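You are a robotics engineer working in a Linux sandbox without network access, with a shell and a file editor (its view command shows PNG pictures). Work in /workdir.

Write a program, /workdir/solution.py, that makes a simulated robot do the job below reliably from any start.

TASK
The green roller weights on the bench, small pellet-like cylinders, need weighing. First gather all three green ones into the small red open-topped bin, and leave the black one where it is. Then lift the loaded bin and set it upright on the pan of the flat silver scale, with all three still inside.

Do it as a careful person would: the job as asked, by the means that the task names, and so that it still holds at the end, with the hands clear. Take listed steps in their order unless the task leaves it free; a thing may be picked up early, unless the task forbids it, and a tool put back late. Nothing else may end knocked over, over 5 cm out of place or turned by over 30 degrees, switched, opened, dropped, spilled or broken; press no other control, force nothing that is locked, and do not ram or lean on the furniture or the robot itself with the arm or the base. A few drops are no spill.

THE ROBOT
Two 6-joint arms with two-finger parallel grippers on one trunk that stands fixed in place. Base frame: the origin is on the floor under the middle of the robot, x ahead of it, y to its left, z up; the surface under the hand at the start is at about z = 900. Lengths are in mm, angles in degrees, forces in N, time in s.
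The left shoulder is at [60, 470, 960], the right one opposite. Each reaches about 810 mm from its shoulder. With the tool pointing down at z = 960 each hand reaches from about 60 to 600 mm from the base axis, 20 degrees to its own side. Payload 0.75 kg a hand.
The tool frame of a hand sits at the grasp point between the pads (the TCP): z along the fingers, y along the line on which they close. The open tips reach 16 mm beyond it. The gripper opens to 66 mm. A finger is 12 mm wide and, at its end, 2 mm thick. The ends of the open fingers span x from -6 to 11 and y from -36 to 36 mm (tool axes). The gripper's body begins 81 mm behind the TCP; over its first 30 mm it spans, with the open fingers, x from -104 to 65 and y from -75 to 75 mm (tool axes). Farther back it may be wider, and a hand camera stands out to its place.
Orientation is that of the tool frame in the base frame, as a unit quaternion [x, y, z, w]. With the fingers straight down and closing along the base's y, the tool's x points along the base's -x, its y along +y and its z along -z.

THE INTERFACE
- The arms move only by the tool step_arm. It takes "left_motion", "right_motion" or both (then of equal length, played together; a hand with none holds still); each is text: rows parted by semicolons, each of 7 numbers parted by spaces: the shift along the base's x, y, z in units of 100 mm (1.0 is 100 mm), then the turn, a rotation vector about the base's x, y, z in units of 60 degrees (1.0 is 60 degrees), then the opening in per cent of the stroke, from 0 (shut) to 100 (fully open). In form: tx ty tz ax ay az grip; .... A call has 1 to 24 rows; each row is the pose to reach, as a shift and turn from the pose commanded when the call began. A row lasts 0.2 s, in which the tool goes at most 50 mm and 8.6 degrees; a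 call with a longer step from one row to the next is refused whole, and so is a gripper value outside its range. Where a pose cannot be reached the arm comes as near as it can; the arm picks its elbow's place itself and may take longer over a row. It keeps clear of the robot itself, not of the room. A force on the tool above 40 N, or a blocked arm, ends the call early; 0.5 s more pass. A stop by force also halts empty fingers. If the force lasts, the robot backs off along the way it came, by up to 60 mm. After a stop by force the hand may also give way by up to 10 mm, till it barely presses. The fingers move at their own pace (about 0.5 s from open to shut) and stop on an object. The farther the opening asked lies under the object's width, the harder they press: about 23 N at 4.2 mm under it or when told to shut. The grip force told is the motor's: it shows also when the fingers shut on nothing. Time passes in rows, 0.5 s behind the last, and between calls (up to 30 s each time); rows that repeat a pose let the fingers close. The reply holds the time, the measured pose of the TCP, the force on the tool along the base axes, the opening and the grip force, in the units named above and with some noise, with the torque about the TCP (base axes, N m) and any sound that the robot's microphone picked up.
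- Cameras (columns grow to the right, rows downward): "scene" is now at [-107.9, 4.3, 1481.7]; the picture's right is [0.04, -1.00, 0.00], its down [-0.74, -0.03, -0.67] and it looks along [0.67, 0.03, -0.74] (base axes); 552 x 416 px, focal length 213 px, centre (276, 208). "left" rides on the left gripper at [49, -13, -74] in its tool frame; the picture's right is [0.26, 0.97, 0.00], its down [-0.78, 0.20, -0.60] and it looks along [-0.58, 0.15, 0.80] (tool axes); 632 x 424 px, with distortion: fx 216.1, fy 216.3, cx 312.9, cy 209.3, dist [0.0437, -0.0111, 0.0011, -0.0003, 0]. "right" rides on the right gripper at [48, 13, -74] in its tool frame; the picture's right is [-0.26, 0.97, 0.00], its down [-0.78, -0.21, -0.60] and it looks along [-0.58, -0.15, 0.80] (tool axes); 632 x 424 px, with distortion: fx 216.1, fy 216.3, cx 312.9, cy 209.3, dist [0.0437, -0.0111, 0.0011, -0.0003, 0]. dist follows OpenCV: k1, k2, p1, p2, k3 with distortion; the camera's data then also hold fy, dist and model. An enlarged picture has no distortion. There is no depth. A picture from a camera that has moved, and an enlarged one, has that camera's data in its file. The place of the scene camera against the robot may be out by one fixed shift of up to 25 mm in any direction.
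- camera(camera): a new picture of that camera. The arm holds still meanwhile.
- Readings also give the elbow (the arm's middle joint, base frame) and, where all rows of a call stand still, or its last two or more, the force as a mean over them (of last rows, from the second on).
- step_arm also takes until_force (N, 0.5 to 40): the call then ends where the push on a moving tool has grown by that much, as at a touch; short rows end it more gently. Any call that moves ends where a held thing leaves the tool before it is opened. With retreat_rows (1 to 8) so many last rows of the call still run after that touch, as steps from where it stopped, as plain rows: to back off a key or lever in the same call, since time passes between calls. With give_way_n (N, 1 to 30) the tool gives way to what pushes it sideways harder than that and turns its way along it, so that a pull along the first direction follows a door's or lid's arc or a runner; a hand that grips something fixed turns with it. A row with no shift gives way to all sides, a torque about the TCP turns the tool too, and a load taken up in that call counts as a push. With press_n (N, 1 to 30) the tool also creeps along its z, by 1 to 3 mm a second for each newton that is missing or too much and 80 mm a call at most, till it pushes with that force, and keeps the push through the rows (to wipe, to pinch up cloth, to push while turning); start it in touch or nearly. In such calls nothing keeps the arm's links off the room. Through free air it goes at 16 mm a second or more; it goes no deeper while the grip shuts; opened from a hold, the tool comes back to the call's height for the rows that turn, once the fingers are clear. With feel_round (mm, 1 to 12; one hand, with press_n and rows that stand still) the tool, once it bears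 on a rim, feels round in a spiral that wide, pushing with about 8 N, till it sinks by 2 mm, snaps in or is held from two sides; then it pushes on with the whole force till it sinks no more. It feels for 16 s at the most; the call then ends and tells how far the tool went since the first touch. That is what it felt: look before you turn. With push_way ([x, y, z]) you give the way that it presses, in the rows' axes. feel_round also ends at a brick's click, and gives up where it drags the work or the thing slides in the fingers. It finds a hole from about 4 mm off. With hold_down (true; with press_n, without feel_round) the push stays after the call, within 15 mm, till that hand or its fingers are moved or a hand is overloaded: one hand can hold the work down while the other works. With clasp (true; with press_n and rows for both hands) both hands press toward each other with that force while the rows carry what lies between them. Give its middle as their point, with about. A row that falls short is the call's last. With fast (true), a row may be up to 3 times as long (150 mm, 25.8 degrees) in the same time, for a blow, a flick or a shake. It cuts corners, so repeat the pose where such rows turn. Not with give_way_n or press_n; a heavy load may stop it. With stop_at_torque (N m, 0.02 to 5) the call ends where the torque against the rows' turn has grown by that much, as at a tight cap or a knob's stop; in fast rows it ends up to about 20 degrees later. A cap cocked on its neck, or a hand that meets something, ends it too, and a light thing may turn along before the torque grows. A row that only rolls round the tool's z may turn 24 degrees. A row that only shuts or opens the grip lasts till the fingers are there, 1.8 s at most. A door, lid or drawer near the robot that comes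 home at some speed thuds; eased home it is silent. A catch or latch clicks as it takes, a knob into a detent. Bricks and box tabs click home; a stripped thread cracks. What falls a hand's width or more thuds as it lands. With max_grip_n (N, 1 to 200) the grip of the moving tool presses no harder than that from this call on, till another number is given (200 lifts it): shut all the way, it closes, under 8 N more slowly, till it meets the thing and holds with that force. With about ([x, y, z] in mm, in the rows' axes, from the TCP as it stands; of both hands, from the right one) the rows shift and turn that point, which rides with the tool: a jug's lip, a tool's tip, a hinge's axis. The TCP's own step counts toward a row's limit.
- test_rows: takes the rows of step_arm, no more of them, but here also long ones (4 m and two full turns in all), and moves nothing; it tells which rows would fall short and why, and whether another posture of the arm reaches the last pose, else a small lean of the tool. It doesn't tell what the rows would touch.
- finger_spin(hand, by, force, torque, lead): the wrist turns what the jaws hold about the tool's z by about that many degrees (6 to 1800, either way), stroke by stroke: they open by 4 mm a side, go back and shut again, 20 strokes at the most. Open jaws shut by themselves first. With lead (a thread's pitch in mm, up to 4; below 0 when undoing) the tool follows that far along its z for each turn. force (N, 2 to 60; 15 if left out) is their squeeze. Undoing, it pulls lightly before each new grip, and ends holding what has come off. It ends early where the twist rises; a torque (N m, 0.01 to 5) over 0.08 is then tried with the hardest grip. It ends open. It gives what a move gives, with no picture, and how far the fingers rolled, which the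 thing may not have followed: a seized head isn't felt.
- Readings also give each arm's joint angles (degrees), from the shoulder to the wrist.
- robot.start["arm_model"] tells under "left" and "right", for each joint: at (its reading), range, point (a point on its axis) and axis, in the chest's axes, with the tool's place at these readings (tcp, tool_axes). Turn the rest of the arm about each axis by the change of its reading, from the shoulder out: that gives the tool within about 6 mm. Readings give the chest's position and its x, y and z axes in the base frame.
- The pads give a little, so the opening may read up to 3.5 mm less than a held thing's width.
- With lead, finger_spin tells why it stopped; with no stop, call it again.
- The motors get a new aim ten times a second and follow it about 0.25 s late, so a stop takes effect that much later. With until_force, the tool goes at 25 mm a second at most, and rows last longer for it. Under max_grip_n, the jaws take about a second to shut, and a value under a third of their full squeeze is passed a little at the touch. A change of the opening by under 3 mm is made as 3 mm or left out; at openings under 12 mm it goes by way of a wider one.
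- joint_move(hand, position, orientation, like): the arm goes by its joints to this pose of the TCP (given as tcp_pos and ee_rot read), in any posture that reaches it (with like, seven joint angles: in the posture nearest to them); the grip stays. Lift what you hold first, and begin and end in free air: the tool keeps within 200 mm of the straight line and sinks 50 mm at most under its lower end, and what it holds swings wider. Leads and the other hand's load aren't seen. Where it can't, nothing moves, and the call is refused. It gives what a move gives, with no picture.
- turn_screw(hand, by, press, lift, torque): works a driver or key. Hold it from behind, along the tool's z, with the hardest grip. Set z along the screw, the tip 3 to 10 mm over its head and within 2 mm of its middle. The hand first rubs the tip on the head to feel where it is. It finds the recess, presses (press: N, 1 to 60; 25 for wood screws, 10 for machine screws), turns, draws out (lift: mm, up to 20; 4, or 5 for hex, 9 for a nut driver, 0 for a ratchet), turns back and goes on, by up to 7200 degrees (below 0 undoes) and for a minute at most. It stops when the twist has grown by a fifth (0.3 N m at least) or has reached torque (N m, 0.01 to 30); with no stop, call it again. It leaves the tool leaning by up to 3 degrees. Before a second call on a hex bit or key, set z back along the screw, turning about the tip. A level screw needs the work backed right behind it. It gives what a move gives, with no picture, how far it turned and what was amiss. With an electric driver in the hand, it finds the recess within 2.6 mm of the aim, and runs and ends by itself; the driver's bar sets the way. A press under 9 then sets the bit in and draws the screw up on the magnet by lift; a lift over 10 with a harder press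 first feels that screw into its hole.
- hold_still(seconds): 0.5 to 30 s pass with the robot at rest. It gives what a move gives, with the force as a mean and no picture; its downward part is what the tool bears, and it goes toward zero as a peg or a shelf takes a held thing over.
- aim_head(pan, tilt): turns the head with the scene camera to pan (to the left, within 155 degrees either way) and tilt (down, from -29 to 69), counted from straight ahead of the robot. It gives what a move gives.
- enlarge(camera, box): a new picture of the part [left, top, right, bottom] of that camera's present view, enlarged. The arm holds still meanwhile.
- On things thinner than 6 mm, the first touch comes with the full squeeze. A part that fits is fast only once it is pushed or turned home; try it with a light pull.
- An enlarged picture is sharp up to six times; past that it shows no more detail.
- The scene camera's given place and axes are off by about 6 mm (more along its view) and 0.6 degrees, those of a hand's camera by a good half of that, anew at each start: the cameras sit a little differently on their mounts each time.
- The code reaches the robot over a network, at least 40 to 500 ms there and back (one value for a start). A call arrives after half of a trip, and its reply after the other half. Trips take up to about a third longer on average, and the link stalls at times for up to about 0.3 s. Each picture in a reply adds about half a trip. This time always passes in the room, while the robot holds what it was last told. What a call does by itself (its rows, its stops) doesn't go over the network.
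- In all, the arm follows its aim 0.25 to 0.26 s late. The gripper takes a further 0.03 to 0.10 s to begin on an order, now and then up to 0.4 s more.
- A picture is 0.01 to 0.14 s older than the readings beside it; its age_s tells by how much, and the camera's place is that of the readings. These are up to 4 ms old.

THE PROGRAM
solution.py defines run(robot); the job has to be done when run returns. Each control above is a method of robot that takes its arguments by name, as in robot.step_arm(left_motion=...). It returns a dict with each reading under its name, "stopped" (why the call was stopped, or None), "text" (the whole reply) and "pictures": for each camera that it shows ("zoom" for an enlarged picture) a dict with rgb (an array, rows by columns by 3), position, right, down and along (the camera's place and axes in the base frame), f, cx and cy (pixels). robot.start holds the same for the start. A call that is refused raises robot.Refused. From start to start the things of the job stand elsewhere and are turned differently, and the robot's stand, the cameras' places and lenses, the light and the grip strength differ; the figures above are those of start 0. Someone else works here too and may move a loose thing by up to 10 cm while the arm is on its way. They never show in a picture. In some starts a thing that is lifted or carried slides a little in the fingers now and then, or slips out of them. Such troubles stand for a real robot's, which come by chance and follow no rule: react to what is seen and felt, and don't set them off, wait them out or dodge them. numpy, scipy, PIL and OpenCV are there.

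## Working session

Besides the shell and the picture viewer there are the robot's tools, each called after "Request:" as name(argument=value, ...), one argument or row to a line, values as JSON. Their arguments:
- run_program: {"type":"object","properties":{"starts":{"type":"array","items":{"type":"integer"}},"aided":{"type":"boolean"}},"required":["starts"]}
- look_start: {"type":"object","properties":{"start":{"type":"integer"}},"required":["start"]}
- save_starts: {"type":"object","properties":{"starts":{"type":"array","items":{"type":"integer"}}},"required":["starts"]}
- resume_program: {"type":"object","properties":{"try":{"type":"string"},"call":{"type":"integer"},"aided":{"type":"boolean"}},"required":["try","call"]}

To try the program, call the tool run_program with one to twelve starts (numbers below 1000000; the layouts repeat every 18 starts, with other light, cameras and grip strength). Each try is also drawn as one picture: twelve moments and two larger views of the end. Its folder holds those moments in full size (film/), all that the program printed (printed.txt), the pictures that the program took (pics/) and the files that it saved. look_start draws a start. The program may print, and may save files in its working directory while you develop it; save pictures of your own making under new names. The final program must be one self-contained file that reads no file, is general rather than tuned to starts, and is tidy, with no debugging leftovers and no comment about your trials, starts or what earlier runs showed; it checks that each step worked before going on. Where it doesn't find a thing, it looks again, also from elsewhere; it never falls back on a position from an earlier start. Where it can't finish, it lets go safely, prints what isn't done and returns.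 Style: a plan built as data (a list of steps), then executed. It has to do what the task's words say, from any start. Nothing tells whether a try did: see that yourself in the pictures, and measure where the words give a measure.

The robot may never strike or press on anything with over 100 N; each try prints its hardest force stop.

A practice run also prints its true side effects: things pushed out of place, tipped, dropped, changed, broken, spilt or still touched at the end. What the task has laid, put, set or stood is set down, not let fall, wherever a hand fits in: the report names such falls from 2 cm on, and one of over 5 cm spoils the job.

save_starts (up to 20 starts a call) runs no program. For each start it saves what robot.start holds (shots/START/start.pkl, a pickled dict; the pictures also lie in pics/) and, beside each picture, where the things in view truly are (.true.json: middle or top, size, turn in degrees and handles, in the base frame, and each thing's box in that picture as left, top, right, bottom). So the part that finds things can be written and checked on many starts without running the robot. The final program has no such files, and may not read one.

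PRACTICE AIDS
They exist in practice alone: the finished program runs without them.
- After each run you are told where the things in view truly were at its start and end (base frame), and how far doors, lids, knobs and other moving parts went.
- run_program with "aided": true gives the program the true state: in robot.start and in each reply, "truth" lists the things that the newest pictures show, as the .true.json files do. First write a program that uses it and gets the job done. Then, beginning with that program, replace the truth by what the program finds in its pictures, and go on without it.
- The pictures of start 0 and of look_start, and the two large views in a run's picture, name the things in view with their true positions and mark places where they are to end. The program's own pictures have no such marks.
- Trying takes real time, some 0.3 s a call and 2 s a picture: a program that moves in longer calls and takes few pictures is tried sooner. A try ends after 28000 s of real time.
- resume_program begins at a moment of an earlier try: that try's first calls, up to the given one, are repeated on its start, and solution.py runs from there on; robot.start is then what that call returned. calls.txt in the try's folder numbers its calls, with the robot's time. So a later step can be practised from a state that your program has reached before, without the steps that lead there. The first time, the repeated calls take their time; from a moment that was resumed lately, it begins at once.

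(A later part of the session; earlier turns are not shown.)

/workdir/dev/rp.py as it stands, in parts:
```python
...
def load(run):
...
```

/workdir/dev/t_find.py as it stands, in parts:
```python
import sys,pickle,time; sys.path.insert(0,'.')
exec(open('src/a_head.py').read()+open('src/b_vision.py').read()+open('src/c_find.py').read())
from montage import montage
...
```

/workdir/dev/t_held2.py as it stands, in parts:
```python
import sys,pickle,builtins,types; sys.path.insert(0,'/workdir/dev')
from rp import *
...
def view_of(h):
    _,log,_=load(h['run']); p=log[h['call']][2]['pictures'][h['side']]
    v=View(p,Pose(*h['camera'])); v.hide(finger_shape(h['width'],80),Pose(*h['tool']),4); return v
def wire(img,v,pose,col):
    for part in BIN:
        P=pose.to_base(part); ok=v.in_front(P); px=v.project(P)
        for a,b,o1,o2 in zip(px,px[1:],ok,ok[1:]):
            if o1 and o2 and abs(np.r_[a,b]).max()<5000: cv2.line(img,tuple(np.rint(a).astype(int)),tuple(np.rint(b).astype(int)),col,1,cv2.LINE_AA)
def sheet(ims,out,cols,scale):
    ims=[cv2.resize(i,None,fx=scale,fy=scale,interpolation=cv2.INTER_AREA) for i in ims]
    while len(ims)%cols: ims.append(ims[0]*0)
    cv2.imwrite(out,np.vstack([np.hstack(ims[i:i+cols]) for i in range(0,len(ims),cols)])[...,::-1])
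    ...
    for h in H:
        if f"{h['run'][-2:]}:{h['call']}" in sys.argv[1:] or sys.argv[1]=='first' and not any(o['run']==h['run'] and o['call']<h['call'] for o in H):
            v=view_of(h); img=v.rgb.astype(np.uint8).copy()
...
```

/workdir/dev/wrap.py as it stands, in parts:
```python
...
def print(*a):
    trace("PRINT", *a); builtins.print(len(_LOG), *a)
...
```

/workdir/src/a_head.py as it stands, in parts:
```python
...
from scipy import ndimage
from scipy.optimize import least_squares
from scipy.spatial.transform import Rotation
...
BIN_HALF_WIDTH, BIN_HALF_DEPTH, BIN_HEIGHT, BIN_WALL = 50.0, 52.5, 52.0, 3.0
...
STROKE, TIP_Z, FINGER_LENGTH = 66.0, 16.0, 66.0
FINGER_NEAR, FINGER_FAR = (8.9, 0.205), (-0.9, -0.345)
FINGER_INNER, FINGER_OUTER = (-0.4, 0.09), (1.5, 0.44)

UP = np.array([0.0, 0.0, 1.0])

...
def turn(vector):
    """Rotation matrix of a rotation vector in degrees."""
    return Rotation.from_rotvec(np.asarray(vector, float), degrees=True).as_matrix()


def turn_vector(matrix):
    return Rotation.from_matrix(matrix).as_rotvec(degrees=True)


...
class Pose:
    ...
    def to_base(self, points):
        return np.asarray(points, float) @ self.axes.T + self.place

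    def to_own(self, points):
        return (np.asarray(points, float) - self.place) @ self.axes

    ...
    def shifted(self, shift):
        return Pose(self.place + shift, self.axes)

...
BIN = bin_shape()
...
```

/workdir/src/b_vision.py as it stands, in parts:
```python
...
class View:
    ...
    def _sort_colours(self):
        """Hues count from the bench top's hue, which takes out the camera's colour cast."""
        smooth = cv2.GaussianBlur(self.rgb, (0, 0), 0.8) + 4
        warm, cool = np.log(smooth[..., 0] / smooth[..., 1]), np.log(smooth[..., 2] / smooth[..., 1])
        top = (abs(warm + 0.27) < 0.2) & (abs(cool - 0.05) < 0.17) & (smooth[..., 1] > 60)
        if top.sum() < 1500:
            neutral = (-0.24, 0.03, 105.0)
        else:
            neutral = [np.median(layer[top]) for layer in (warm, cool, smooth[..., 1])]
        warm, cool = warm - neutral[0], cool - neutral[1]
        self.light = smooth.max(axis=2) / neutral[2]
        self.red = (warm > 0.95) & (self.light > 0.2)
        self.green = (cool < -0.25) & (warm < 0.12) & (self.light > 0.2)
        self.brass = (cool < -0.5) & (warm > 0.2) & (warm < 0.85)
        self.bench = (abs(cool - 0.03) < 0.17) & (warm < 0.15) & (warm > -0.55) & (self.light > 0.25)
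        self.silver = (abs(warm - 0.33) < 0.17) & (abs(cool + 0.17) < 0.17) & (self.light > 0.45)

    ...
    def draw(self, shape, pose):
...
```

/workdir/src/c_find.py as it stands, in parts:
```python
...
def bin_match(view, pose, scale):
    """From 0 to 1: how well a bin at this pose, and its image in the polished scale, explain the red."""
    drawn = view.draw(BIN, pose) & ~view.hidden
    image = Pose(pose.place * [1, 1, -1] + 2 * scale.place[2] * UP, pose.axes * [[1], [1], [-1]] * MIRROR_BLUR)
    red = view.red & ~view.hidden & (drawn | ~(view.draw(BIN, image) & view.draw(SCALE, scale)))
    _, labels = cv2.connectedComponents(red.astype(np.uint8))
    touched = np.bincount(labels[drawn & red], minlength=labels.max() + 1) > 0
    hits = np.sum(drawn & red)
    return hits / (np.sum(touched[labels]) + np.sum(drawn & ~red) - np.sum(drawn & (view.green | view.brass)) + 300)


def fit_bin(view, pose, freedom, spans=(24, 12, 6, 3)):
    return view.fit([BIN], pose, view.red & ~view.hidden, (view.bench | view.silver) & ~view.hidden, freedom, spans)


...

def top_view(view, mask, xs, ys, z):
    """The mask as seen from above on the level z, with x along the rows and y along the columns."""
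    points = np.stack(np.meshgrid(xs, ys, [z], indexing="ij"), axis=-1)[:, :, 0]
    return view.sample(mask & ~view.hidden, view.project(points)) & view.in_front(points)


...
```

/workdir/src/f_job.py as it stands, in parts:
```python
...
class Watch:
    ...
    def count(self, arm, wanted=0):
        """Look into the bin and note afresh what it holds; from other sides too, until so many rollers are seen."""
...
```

```bash
cd /workdir && python3 dev/rp.py m1.png 4 0.62 008_start38:116,119,121,128 008_start52:130,133,135,142; python3 - <<'E'
import sys; sys.path.insert(0,'dev')
from rp import *
s,log,n=load('008_start38')
for i in range(120,127):
    c,k,r=log[i]
    print(i,c,r.get('time_s'),r.get('left_tcp_pos'),r.get('left_contact_force'),r.get('left_grip_width'),[l for l in r['text'].splitlines() if 'sound' in l or 'hear' in l or 'thud' in l])
E
```

```text
120 step_arm 206.1 [432.6, 366.3, 971.4] [1.3, 0.1, 5.9] 2.0 []
121 camera None None None None []
122 step_arm 208.0 [433.8, 366.0, 959.2] [2.3, 0.5, 15.5] 2.0 []
123 step_arm 209.2 [434.0, 366.0, 959.1] [5.5, 0.2, 21.8] 2.0 []
124 step_arm 210.4 [430.9, 365.9, 950.5] [-1.8, 2.1, 3.4] 30.0 []
125 step_arm 212.6 [430.6, 365.6, 998.0] [1.4, -0.8, -8.2] 30.0 []
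126 step_arm 213.9 [430.9, 365.5, 1000.5] [0.7, -0.4, -9.3] 30.0 []
```

View /workdir/m1.png

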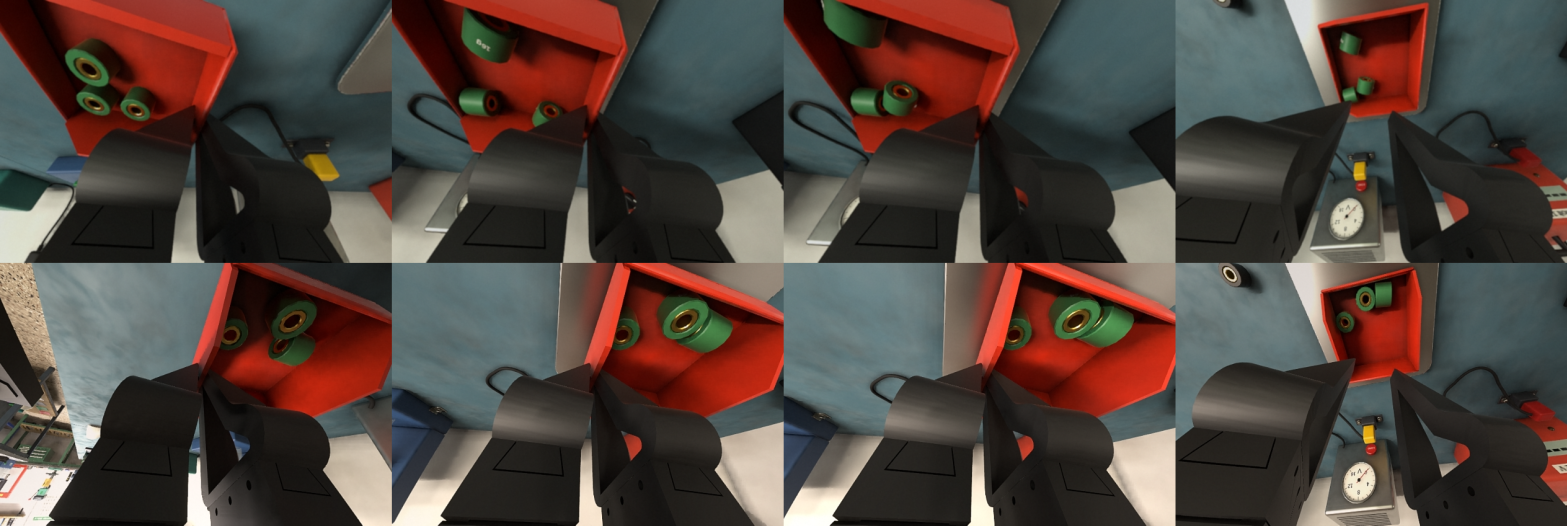

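```bash
cd /workdir && grep -n " scale " runs/008_start38/trace.txt | cut -c1-120; python3 - <<'E'
import sys; sys.path.insert(0,'dev')
from rp import *
s,log,n=load('008_start38')
for i in (113,114,115,118,120):
    c,k,r=log[i]
    print(i,c,r.get('time_s'),r.get('left_tcp_pos'),r.get('left_joint angles'),r.get('left_contact_force'))
rows=np.array([[float(x) for x in row.split()] for row in log[118][1]['left_motion'].split(';')])
np.set_printoptions(precision=1,suppress=True,linewidth=150)
print(rows[:,:6]*[100,100,100,60,60,60])
print(log[118][2]['text'])
E
cat runs/008_start38/printed.txt | tail; sed -n 113,124p runs/008_start38/calls.txt | cut -c1-100
```

```text
4:6   scale [414.0 322.6 918.0] [-1.0 0.92]
26:30   scale [414.4 311.2 915.4] [-1.5 0.95]
130:117   scale again [0.10 -1.2 0.00] 0.01
144:131   scale [414.4 310.4 915.4] [-1.2 0.66]
113 step_arm 194.6 [484.5, 104.3, 940.1] [42.9, 34.7, 0.0, 62.8, -6.4, 70.2, 21.6] [1.4, -2.2, 6.3]
114 step_arm 195.8 [484.9, 104.7, 939.1] [42.9, 34.8, 0.0, 62.8, -6.6, 70.3, 21.6] [-8.7, 7.9, 1.6]
115 step_arm 198.3 [485.2, 104.4, 978.4] [42.9, 34.4, 0.0, 55.8, -6.3, 77.8, 20.8] [0.9, -1.4, -9.6]
118 step_arm 204.2 [433.6, 366.1, 986.5] [18.4, -1.1, 0.0, 106.7, -6.3, 61.6, 19.9] [15.5, -5.2, -0.9]
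120 step_arm 206.1 [432.6, 366.3, 971.4] [18.3, -0.3, 0.0, 108.7, -6.3, 59.1, 20.7] [1.3, 0.1, 5.9]
[[ -1.7   2.9  -3.7   0.4   0.4   0.1]
 [ -2.6   7.4  -4.    0.4   0.4   0.5]
 [ -4.   14.5  -4.3   0.4   0.5   1.1]
 [ -5.8  24.   -4.8   0.4   0.5   1.9]
 [ -8.1  35.6  -5.4   0.4   0.5   2.9]
 [-10.7  48.9  -6.    0.4   0.5   4. ]
 [-13.6  63.7  -6.7   0.5   0.5   5.3]
 [-16.8  79.8  -7.4   0.5   0.6   6.6]
 [-20.1  96.6  -8.1   0.5   0.6   8.1]
 [-23.6 114.1  -8.8   0.5   0.6   9.6]
 [-27.1 131.8  -9.4   0.5   0.6  11.1]
 [-30.7 149.6 -10.    0.5   0.7  12.6]
 [-34.2 167.1 -10.5   0.5   0.7  14.1]
 [-37.6 183.9 -11.    0.5   0.7  15.5]
 [-40.8 199.9 -11.4   0.5   0.8  16.9]
 [-43.8 214.7 -11.8   0.5   0.8  18.1]
 [-46.5 228.  -12.1   0.5   0.8  19.3]
 [-48.8 239.6 -12.3   0.5   0.8  20.3]
 [-50.8 249.  -12.5   0.5   0.9  21.1]
 [-52.2 256.2 -12.6   0.5   0.9  21.7]
 [-53.1 260.7 -12.7   0.5   0.9  22.1]
 [-53.5 262.2 -12.7   0.5   0.9  22.2]
 [-53.5 262.2 -12.7   0.5   0.9  22.2]]
time_s: 204.2
left_tcp_pos: [433.6, 366.1, 986.5]
left_ee_rot: [0.007, 0.992, 0.011, 0.122]
left_contact_force: [15.5, -5.2, -0.9]
left_ft_torque: [-0.08, -0.2, -0.05]
left_grip_width: 2.0
left_grasp_force: 33.0
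left_joint angles: [18.4, -1.1, 0.0, 106.7, -6.3, 61.6, 19.9]
left_elbow: [111.0, 453.0, 1260.9]
right_tcp_pos: [282.8, -373.2, 1148.3]
right_ee_rot: [-0.219, 0.976, -0.002, 0.019]
right_contact_force: [0.2, -0.5, 1.2]
right_ft_torque: [0.03, 0.02, -0.04]
right_grip_width: 66.0
right_grasp_force: 0.1
right_joint angles: [24.0, -21.0, 0.0, 94.3, -0.7, 104.6, -1.5]
right_elbow: [12.9, -490.9, 1260.8]
left joints allow a turn about the tool's z of: [190.0, -150.0]
chest position: [-0.0, -0.2, 960.1]
chest axes: [[1.0, 0.0, 0.0], [0.0, 1.0, 0.0], [0.0, 0.0, 1.0]]
head pan, tilt: [0.0, 45.0]
135 Done: the bin stands on the pan with the three green rollers.
113 194.6 s step_arm
114 195.8 s step_arm
115 198.3 s step_arm
116 198.4 s camera
117 198.7 s enlarge
118 204.2 s step_arm
119 204.3 s camera
120 206.1 s step_arm
121 206.2 s camera
122 208.0 s step_arm
123 209.2 s step_arm
124 210.4 s step_arm
```

```bash
cd /workdir && cp -r src bak/src3 && python3 - <<'E'
import re
def sub(f,a,b):
    s=open(f).read(); assert s.count(a)==1,(f,a,s.count(a)); open(f,'w').write(s.replace(a,b))
sub('src/a_head.py','import least_squares','import least_squares, minimize')
sub('src/a_head.py','''FINGER_INNER, FINGER_OUTER = (-0.4, 0.09), (1.5, 0.44)
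''','''FINGER_INNER, FINGER_OUTER = (-0.4, 0.09), (1.5, 0.44)
PAD = np.array([3.5, 0.0, 10.0])
''')
sub('src/b_vision.py','''        self.green = (cool''','''        self.reddish = warm > 0.6  # red in deep shade or under a sheen, but also its image in the scale
        self.green = (cool''')
sub('src/c_find.py','''    hits = np.sum(drawn & red)
    return hits / (np.sum(touched[labels]) + np.sum(drawn & ~red) - np.sum(drawn & (view.green | view.brass)) + 300)
''','''    misses = np.sum(drawn & ~(view.reddish | view.green | view.brass))
    return np.sum(drawn & red) / (np.sum(touched[labels]) + misses + 300)
''')
sub('src/c_find.py','''def top_view(''','''def search_held_bin(view, tool, hold):
    """The pinched bin's pose: from where it was in the tool frame it may have slid, and swung about the pads."""
    votes = np.select([view.hidden, view.red, view.reddish | view.green | view.brass], [0, 1, 0.3], -1)

    def slipped(slip):
        return tool @ Pose(PAD, turn([0, slip[2], 0])) @ hold.shifted([slip[0], 0, slip[1]] - PAD)

    def misfit(slip):
        return 60 * np.linalg.norm(slip) - votes[view.draw(BIN, slipped(slip))].sum()
    rough = min(itertools.product((-10, 0, 10), range(-8, 25, 8), range(-75, 76, 15)), key=misfit)
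    options = {"initial_simplex": rough + np.eye(4, 3) * 5, "xatol": 0.5, "fatol": 50}
    return fit_bin(view, slipped(minimize(misfit, rough, method="Nelder-Mead", options=options).x), [2, 2, 2, 2, 2, 2], (12, 6, 3))


def top_view(''')
E
cat > dev/t_held3.py <<'E'
import sys,time; sys.path.insert(0,'/workdir/dev')
from t_held2 import *
np.set_printoptions(precision=1,suppress=True,linewidth=150)
ims=[]
for h in H:
    v=view_of(h); tool=Pose(*h['tool']); first=Pose(*h['first']); sc=Pose(*h['scale']); t=time.time()
    p=search_held_bin(v,tool,first); k=tool@first
    tip=tool.to_base([3.5,0,TIP_Z])
    print(h['run'][-2:],h['call'],p.place-k.place,turn_vector(tool.axes.T@p.axes@first.axes.T),'depth %.0f -> %.0f'%(BIN_HEIGHT-k.to_own(tip)[2],BIN_HEIGHT-p.to_own(tip)[2]),'%.2f %.2f'%(bin_match(v,k,sc),bin_match(v,p,sc)),'%.1fs'%(time.time()-t))
    if f"{h['run'][-2:]}:{h['call']}" in sys.argv[1:]:
        img=v.rgb.astype(np.uint8).copy(); wire(img,v,p,(255,255,255)); cv2.putText(img,f"{h['run'][-2:]}:{h['call']}",(5,410),0,0.8,(255,255,255),2); ims.append(img)
if ims: sheet(ims,'/workdir/m1.png',3,0.7)
E
python3 dev/t_held3.py 41:121 41:127 50:153 50:156 50:208 52:130 53:116 44:153 47:121
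```

```text
36 156 [-0.2 -0.  -0.9] [0.4 0.3 0.3] depth 24 -> 23 0.97 0.98 0.1s
36 159 [-0.5  0.2 -0.8] [-0.1  0.3  0.3] depth 24 -> 23 0.97 0.98 0.1s
36 161 [-0.5  0.3 -0.8] [-0.3  0.2  0.2] depth 24 -> 23 0.97 0.98 0.1s
38 116 [ 0.9  0.7 -0.2] [ 0.7  1.  -0.8] depth 25 -> 24 0.96 0.98 0.1s
38 119 [-0.1  0.9 -3.3] [ 0.5  1.8 -0.3] depth 25 -> 21 0.94 0.98 0.1s
38 121 [-0.1  0.9 -3.5] [ 0.6  1.9 -0.3] depth 25 -> 21 0.94 0.97 0.1s
40 141 [0.  0.8 1.2] [ 0.6  0.1 -0.3] depth 24 -> 24 0.97 0.98 0.1s
40 144 [-0.2  1.  -2.4] [ 0.3  0.8 -0.1] depth 24 -> 21 0.96 0.98 0.1s
40 146 [-0.3  1.  -2.4] [ 0.2  0.8 -0.1] depth 24 -> 21 0.96 0.98 0.1s
41 121 [  0.3   1.3 -16.8] [-2.3  0.   0.1] depth 26 -> 11 0.75 0.97 0.1s
41 124 [  0.4   1.5 -16.8] [-2.6 -0.1  0.1] depth 26 -> 12 0.75 0.98 0.1s
41 127 [ -0.6  -0.5 -20. ] [-0.9  1.8  0.7] depth 26 -> 7 0.74 0.97 0.1s
41 129 [ -3.5   1.1 -13.3] [-2.9  4.5  0.4] depth 26 -> 16 0.79 0.97 0.1s
41 131 [ -3.1  -0.4 -14.6] [-0.1  3.6  0. ] depth 26 -> 12 0.80 0.97 0.1s
41 135 [ -3.    0.9 -12.6] [-2.7  2.6  0.3] depth 26 -> 16 0.80 0.97 0.1s
41 138 [-4.2 -0.3 -9.6] [0.1 3.  0.1] depth 26 -> 17 0.85 0.97 0.1s
41 140 [-4.2 -0.2 -8.8] [0.  3.2 0.1] depth 26 -> 18 0.86 0.97 0.1s
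41 143 [-4.  -0.1 -8.3] [-0.   2.9  0.1] depth 26 -> 18 0.86 0.97 0.1s
41 166 [-0.9  3.7  2.5] [-0.6 -0.6 -0.6] depth 24 -> 26 0.90 0.88 0.1s
41 169 [-0.5  3.4  2.3] [-0.6 -0.2 -1.6] depth 24 -> 26 0.92 0.91 0.1s
41 171 [0.3 0.5 2.1] [ 0.2 -1.2 -0.1] depth 24 -> 26 0.92 0.96 0.1s
44 153 [-0.1  0.2  2.3] [-0.   1.3 -0. ] depth 23 -> 26 0.91 0.95 0.1s
44 171 [-0.1  0.1 -0.8] [ 0.5  2.1 -0.3] depth 25 -> 23 0.95 0.96 0.1s
44 174 [-0.2  0.3 -0.6] [ 0.1  2.2 -0.2] depth 25 -> 24 0.97 0.97 0.1s
44 176 [-0.1  0.4 -0.9] [-0.   2.2 -0.2] depth 25 -> 24 0.97 0.97 0.1s
46 134 [-1.7  2.2  2.4] [ 0.7  2.2 -0.2] depth 22 -> 24 0.96 0.98 0.1s
46 137 [-0.7  1.6  1.6] [ 0.4 -0.4 -0.2] depth 22 -> 24 0.97 0.98 0.1s
46 140 [-0.6  1.7  1.7] [ 0.2 -0.5 -0.2] depth 22 -> 24 0.97 0.98 0.1s
47 117 [ 0.7 -0.8 -1.2] [ 0.4  0.4 -0.5] depth 24 -> 22 0.97 0.98 0.1s
47 121 [-0.1 -0.6 -1.2] [ 0.7  1.3 -0.9] depth 24 -> 22 0.97 0.98 0.1s
47 123 [-0.2 -0.8 -0.6] [ 0.7  0.8 -0.7] depth 24 -> 22 0.97 0.98 0.1s
48 143 [-0.9 -1.   0.3] [-0.2 -0.6  0.5] depth 22 -> 23 0.97 0.98 0.1s
48 146 [-1.5 -1.7 -0.3] [ 0.2 -0.2  1. ] depth 22 -> 22 0.97 0.98 0.2s
48 148 [-1.2 -1.4 -0. ] [-0.1 -0.4  0.8] depth 22 -> 23 0.97 0.98 0.1s
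50 153 [ -1.2  -2.5 -22.5] [ 1.4 -0.4  0.2] depth 24 -> 3 0.69 0.97 0.2s
50 156 [ 58.8  -6.  -10.2] [  1.  -24.1  -1.5] depth 24 -> -5 0.13 0.76 0.2s
50 208 [  1.3  -1.6 -15. ] [1.5 0.9 1. ] depth 23 -> 7 0.87 0.96 0.1s
50 211 [  1.1  -1.3 -15.1] [1.1 0.9 1.1] depth 23 -> 7 0.83 0.98 0.2s
50 213 [  1.2  -1.  -15. ] [1.  0.8 1. ] depth 23 -> 7 0.83 0.98 0.1s
51 133 [5.  3.5 0.2] [ 0.4 -0.  -0.9] depth 23 -> 24 0.85 0.96 0.1s
51 136 [-2.6  2.4  2.2] [-0.3 -0.5 -0.2] depth 23 -> 25 0.88 0.97 0.1s
51 138 [-2.6  1.6  2.8] [ 0.2 -0.6 -0.3] depth 23 -> 26 0.89 0.97 0.1s
52 130 [ 1.9  0.5 -5.4] [ 1.1 -0.9 -0.4] depth 22 -> 18 0.90 0.94 0.1s
52 133 [ 0.7  2.8 -4.7] [ 2.7 -1.3 -0.5] depth 22 -> 20 0.93 0.98 0.1s
52 135 [ 0.6  2.7 -4.8] [ 2.3 -1.4 -0.4] depth 22 -> 19 0.93 0.97 0.1s
53 116 [0.  0.4 0.2] [ 0.3 -0.9  0.7] depth 23 -> 23 0.96 0.96 0.1s
53 136 [-2.6 -1.1  2. ] [ 1.4  1.8 -1.3] depth 22 -> 22 0.93 0.93 0.1s
53 139 [-2.7 -0.6  1.6] [ 0.8  1.6 -0.6] depth 22 -> 22 0.93 0.94 0.1s
53 141 [-2.6 -0.3  1.5] [ 0.7  1.7 -0.8] depth 22 -> 22 0.93 0.94 0.1s
```

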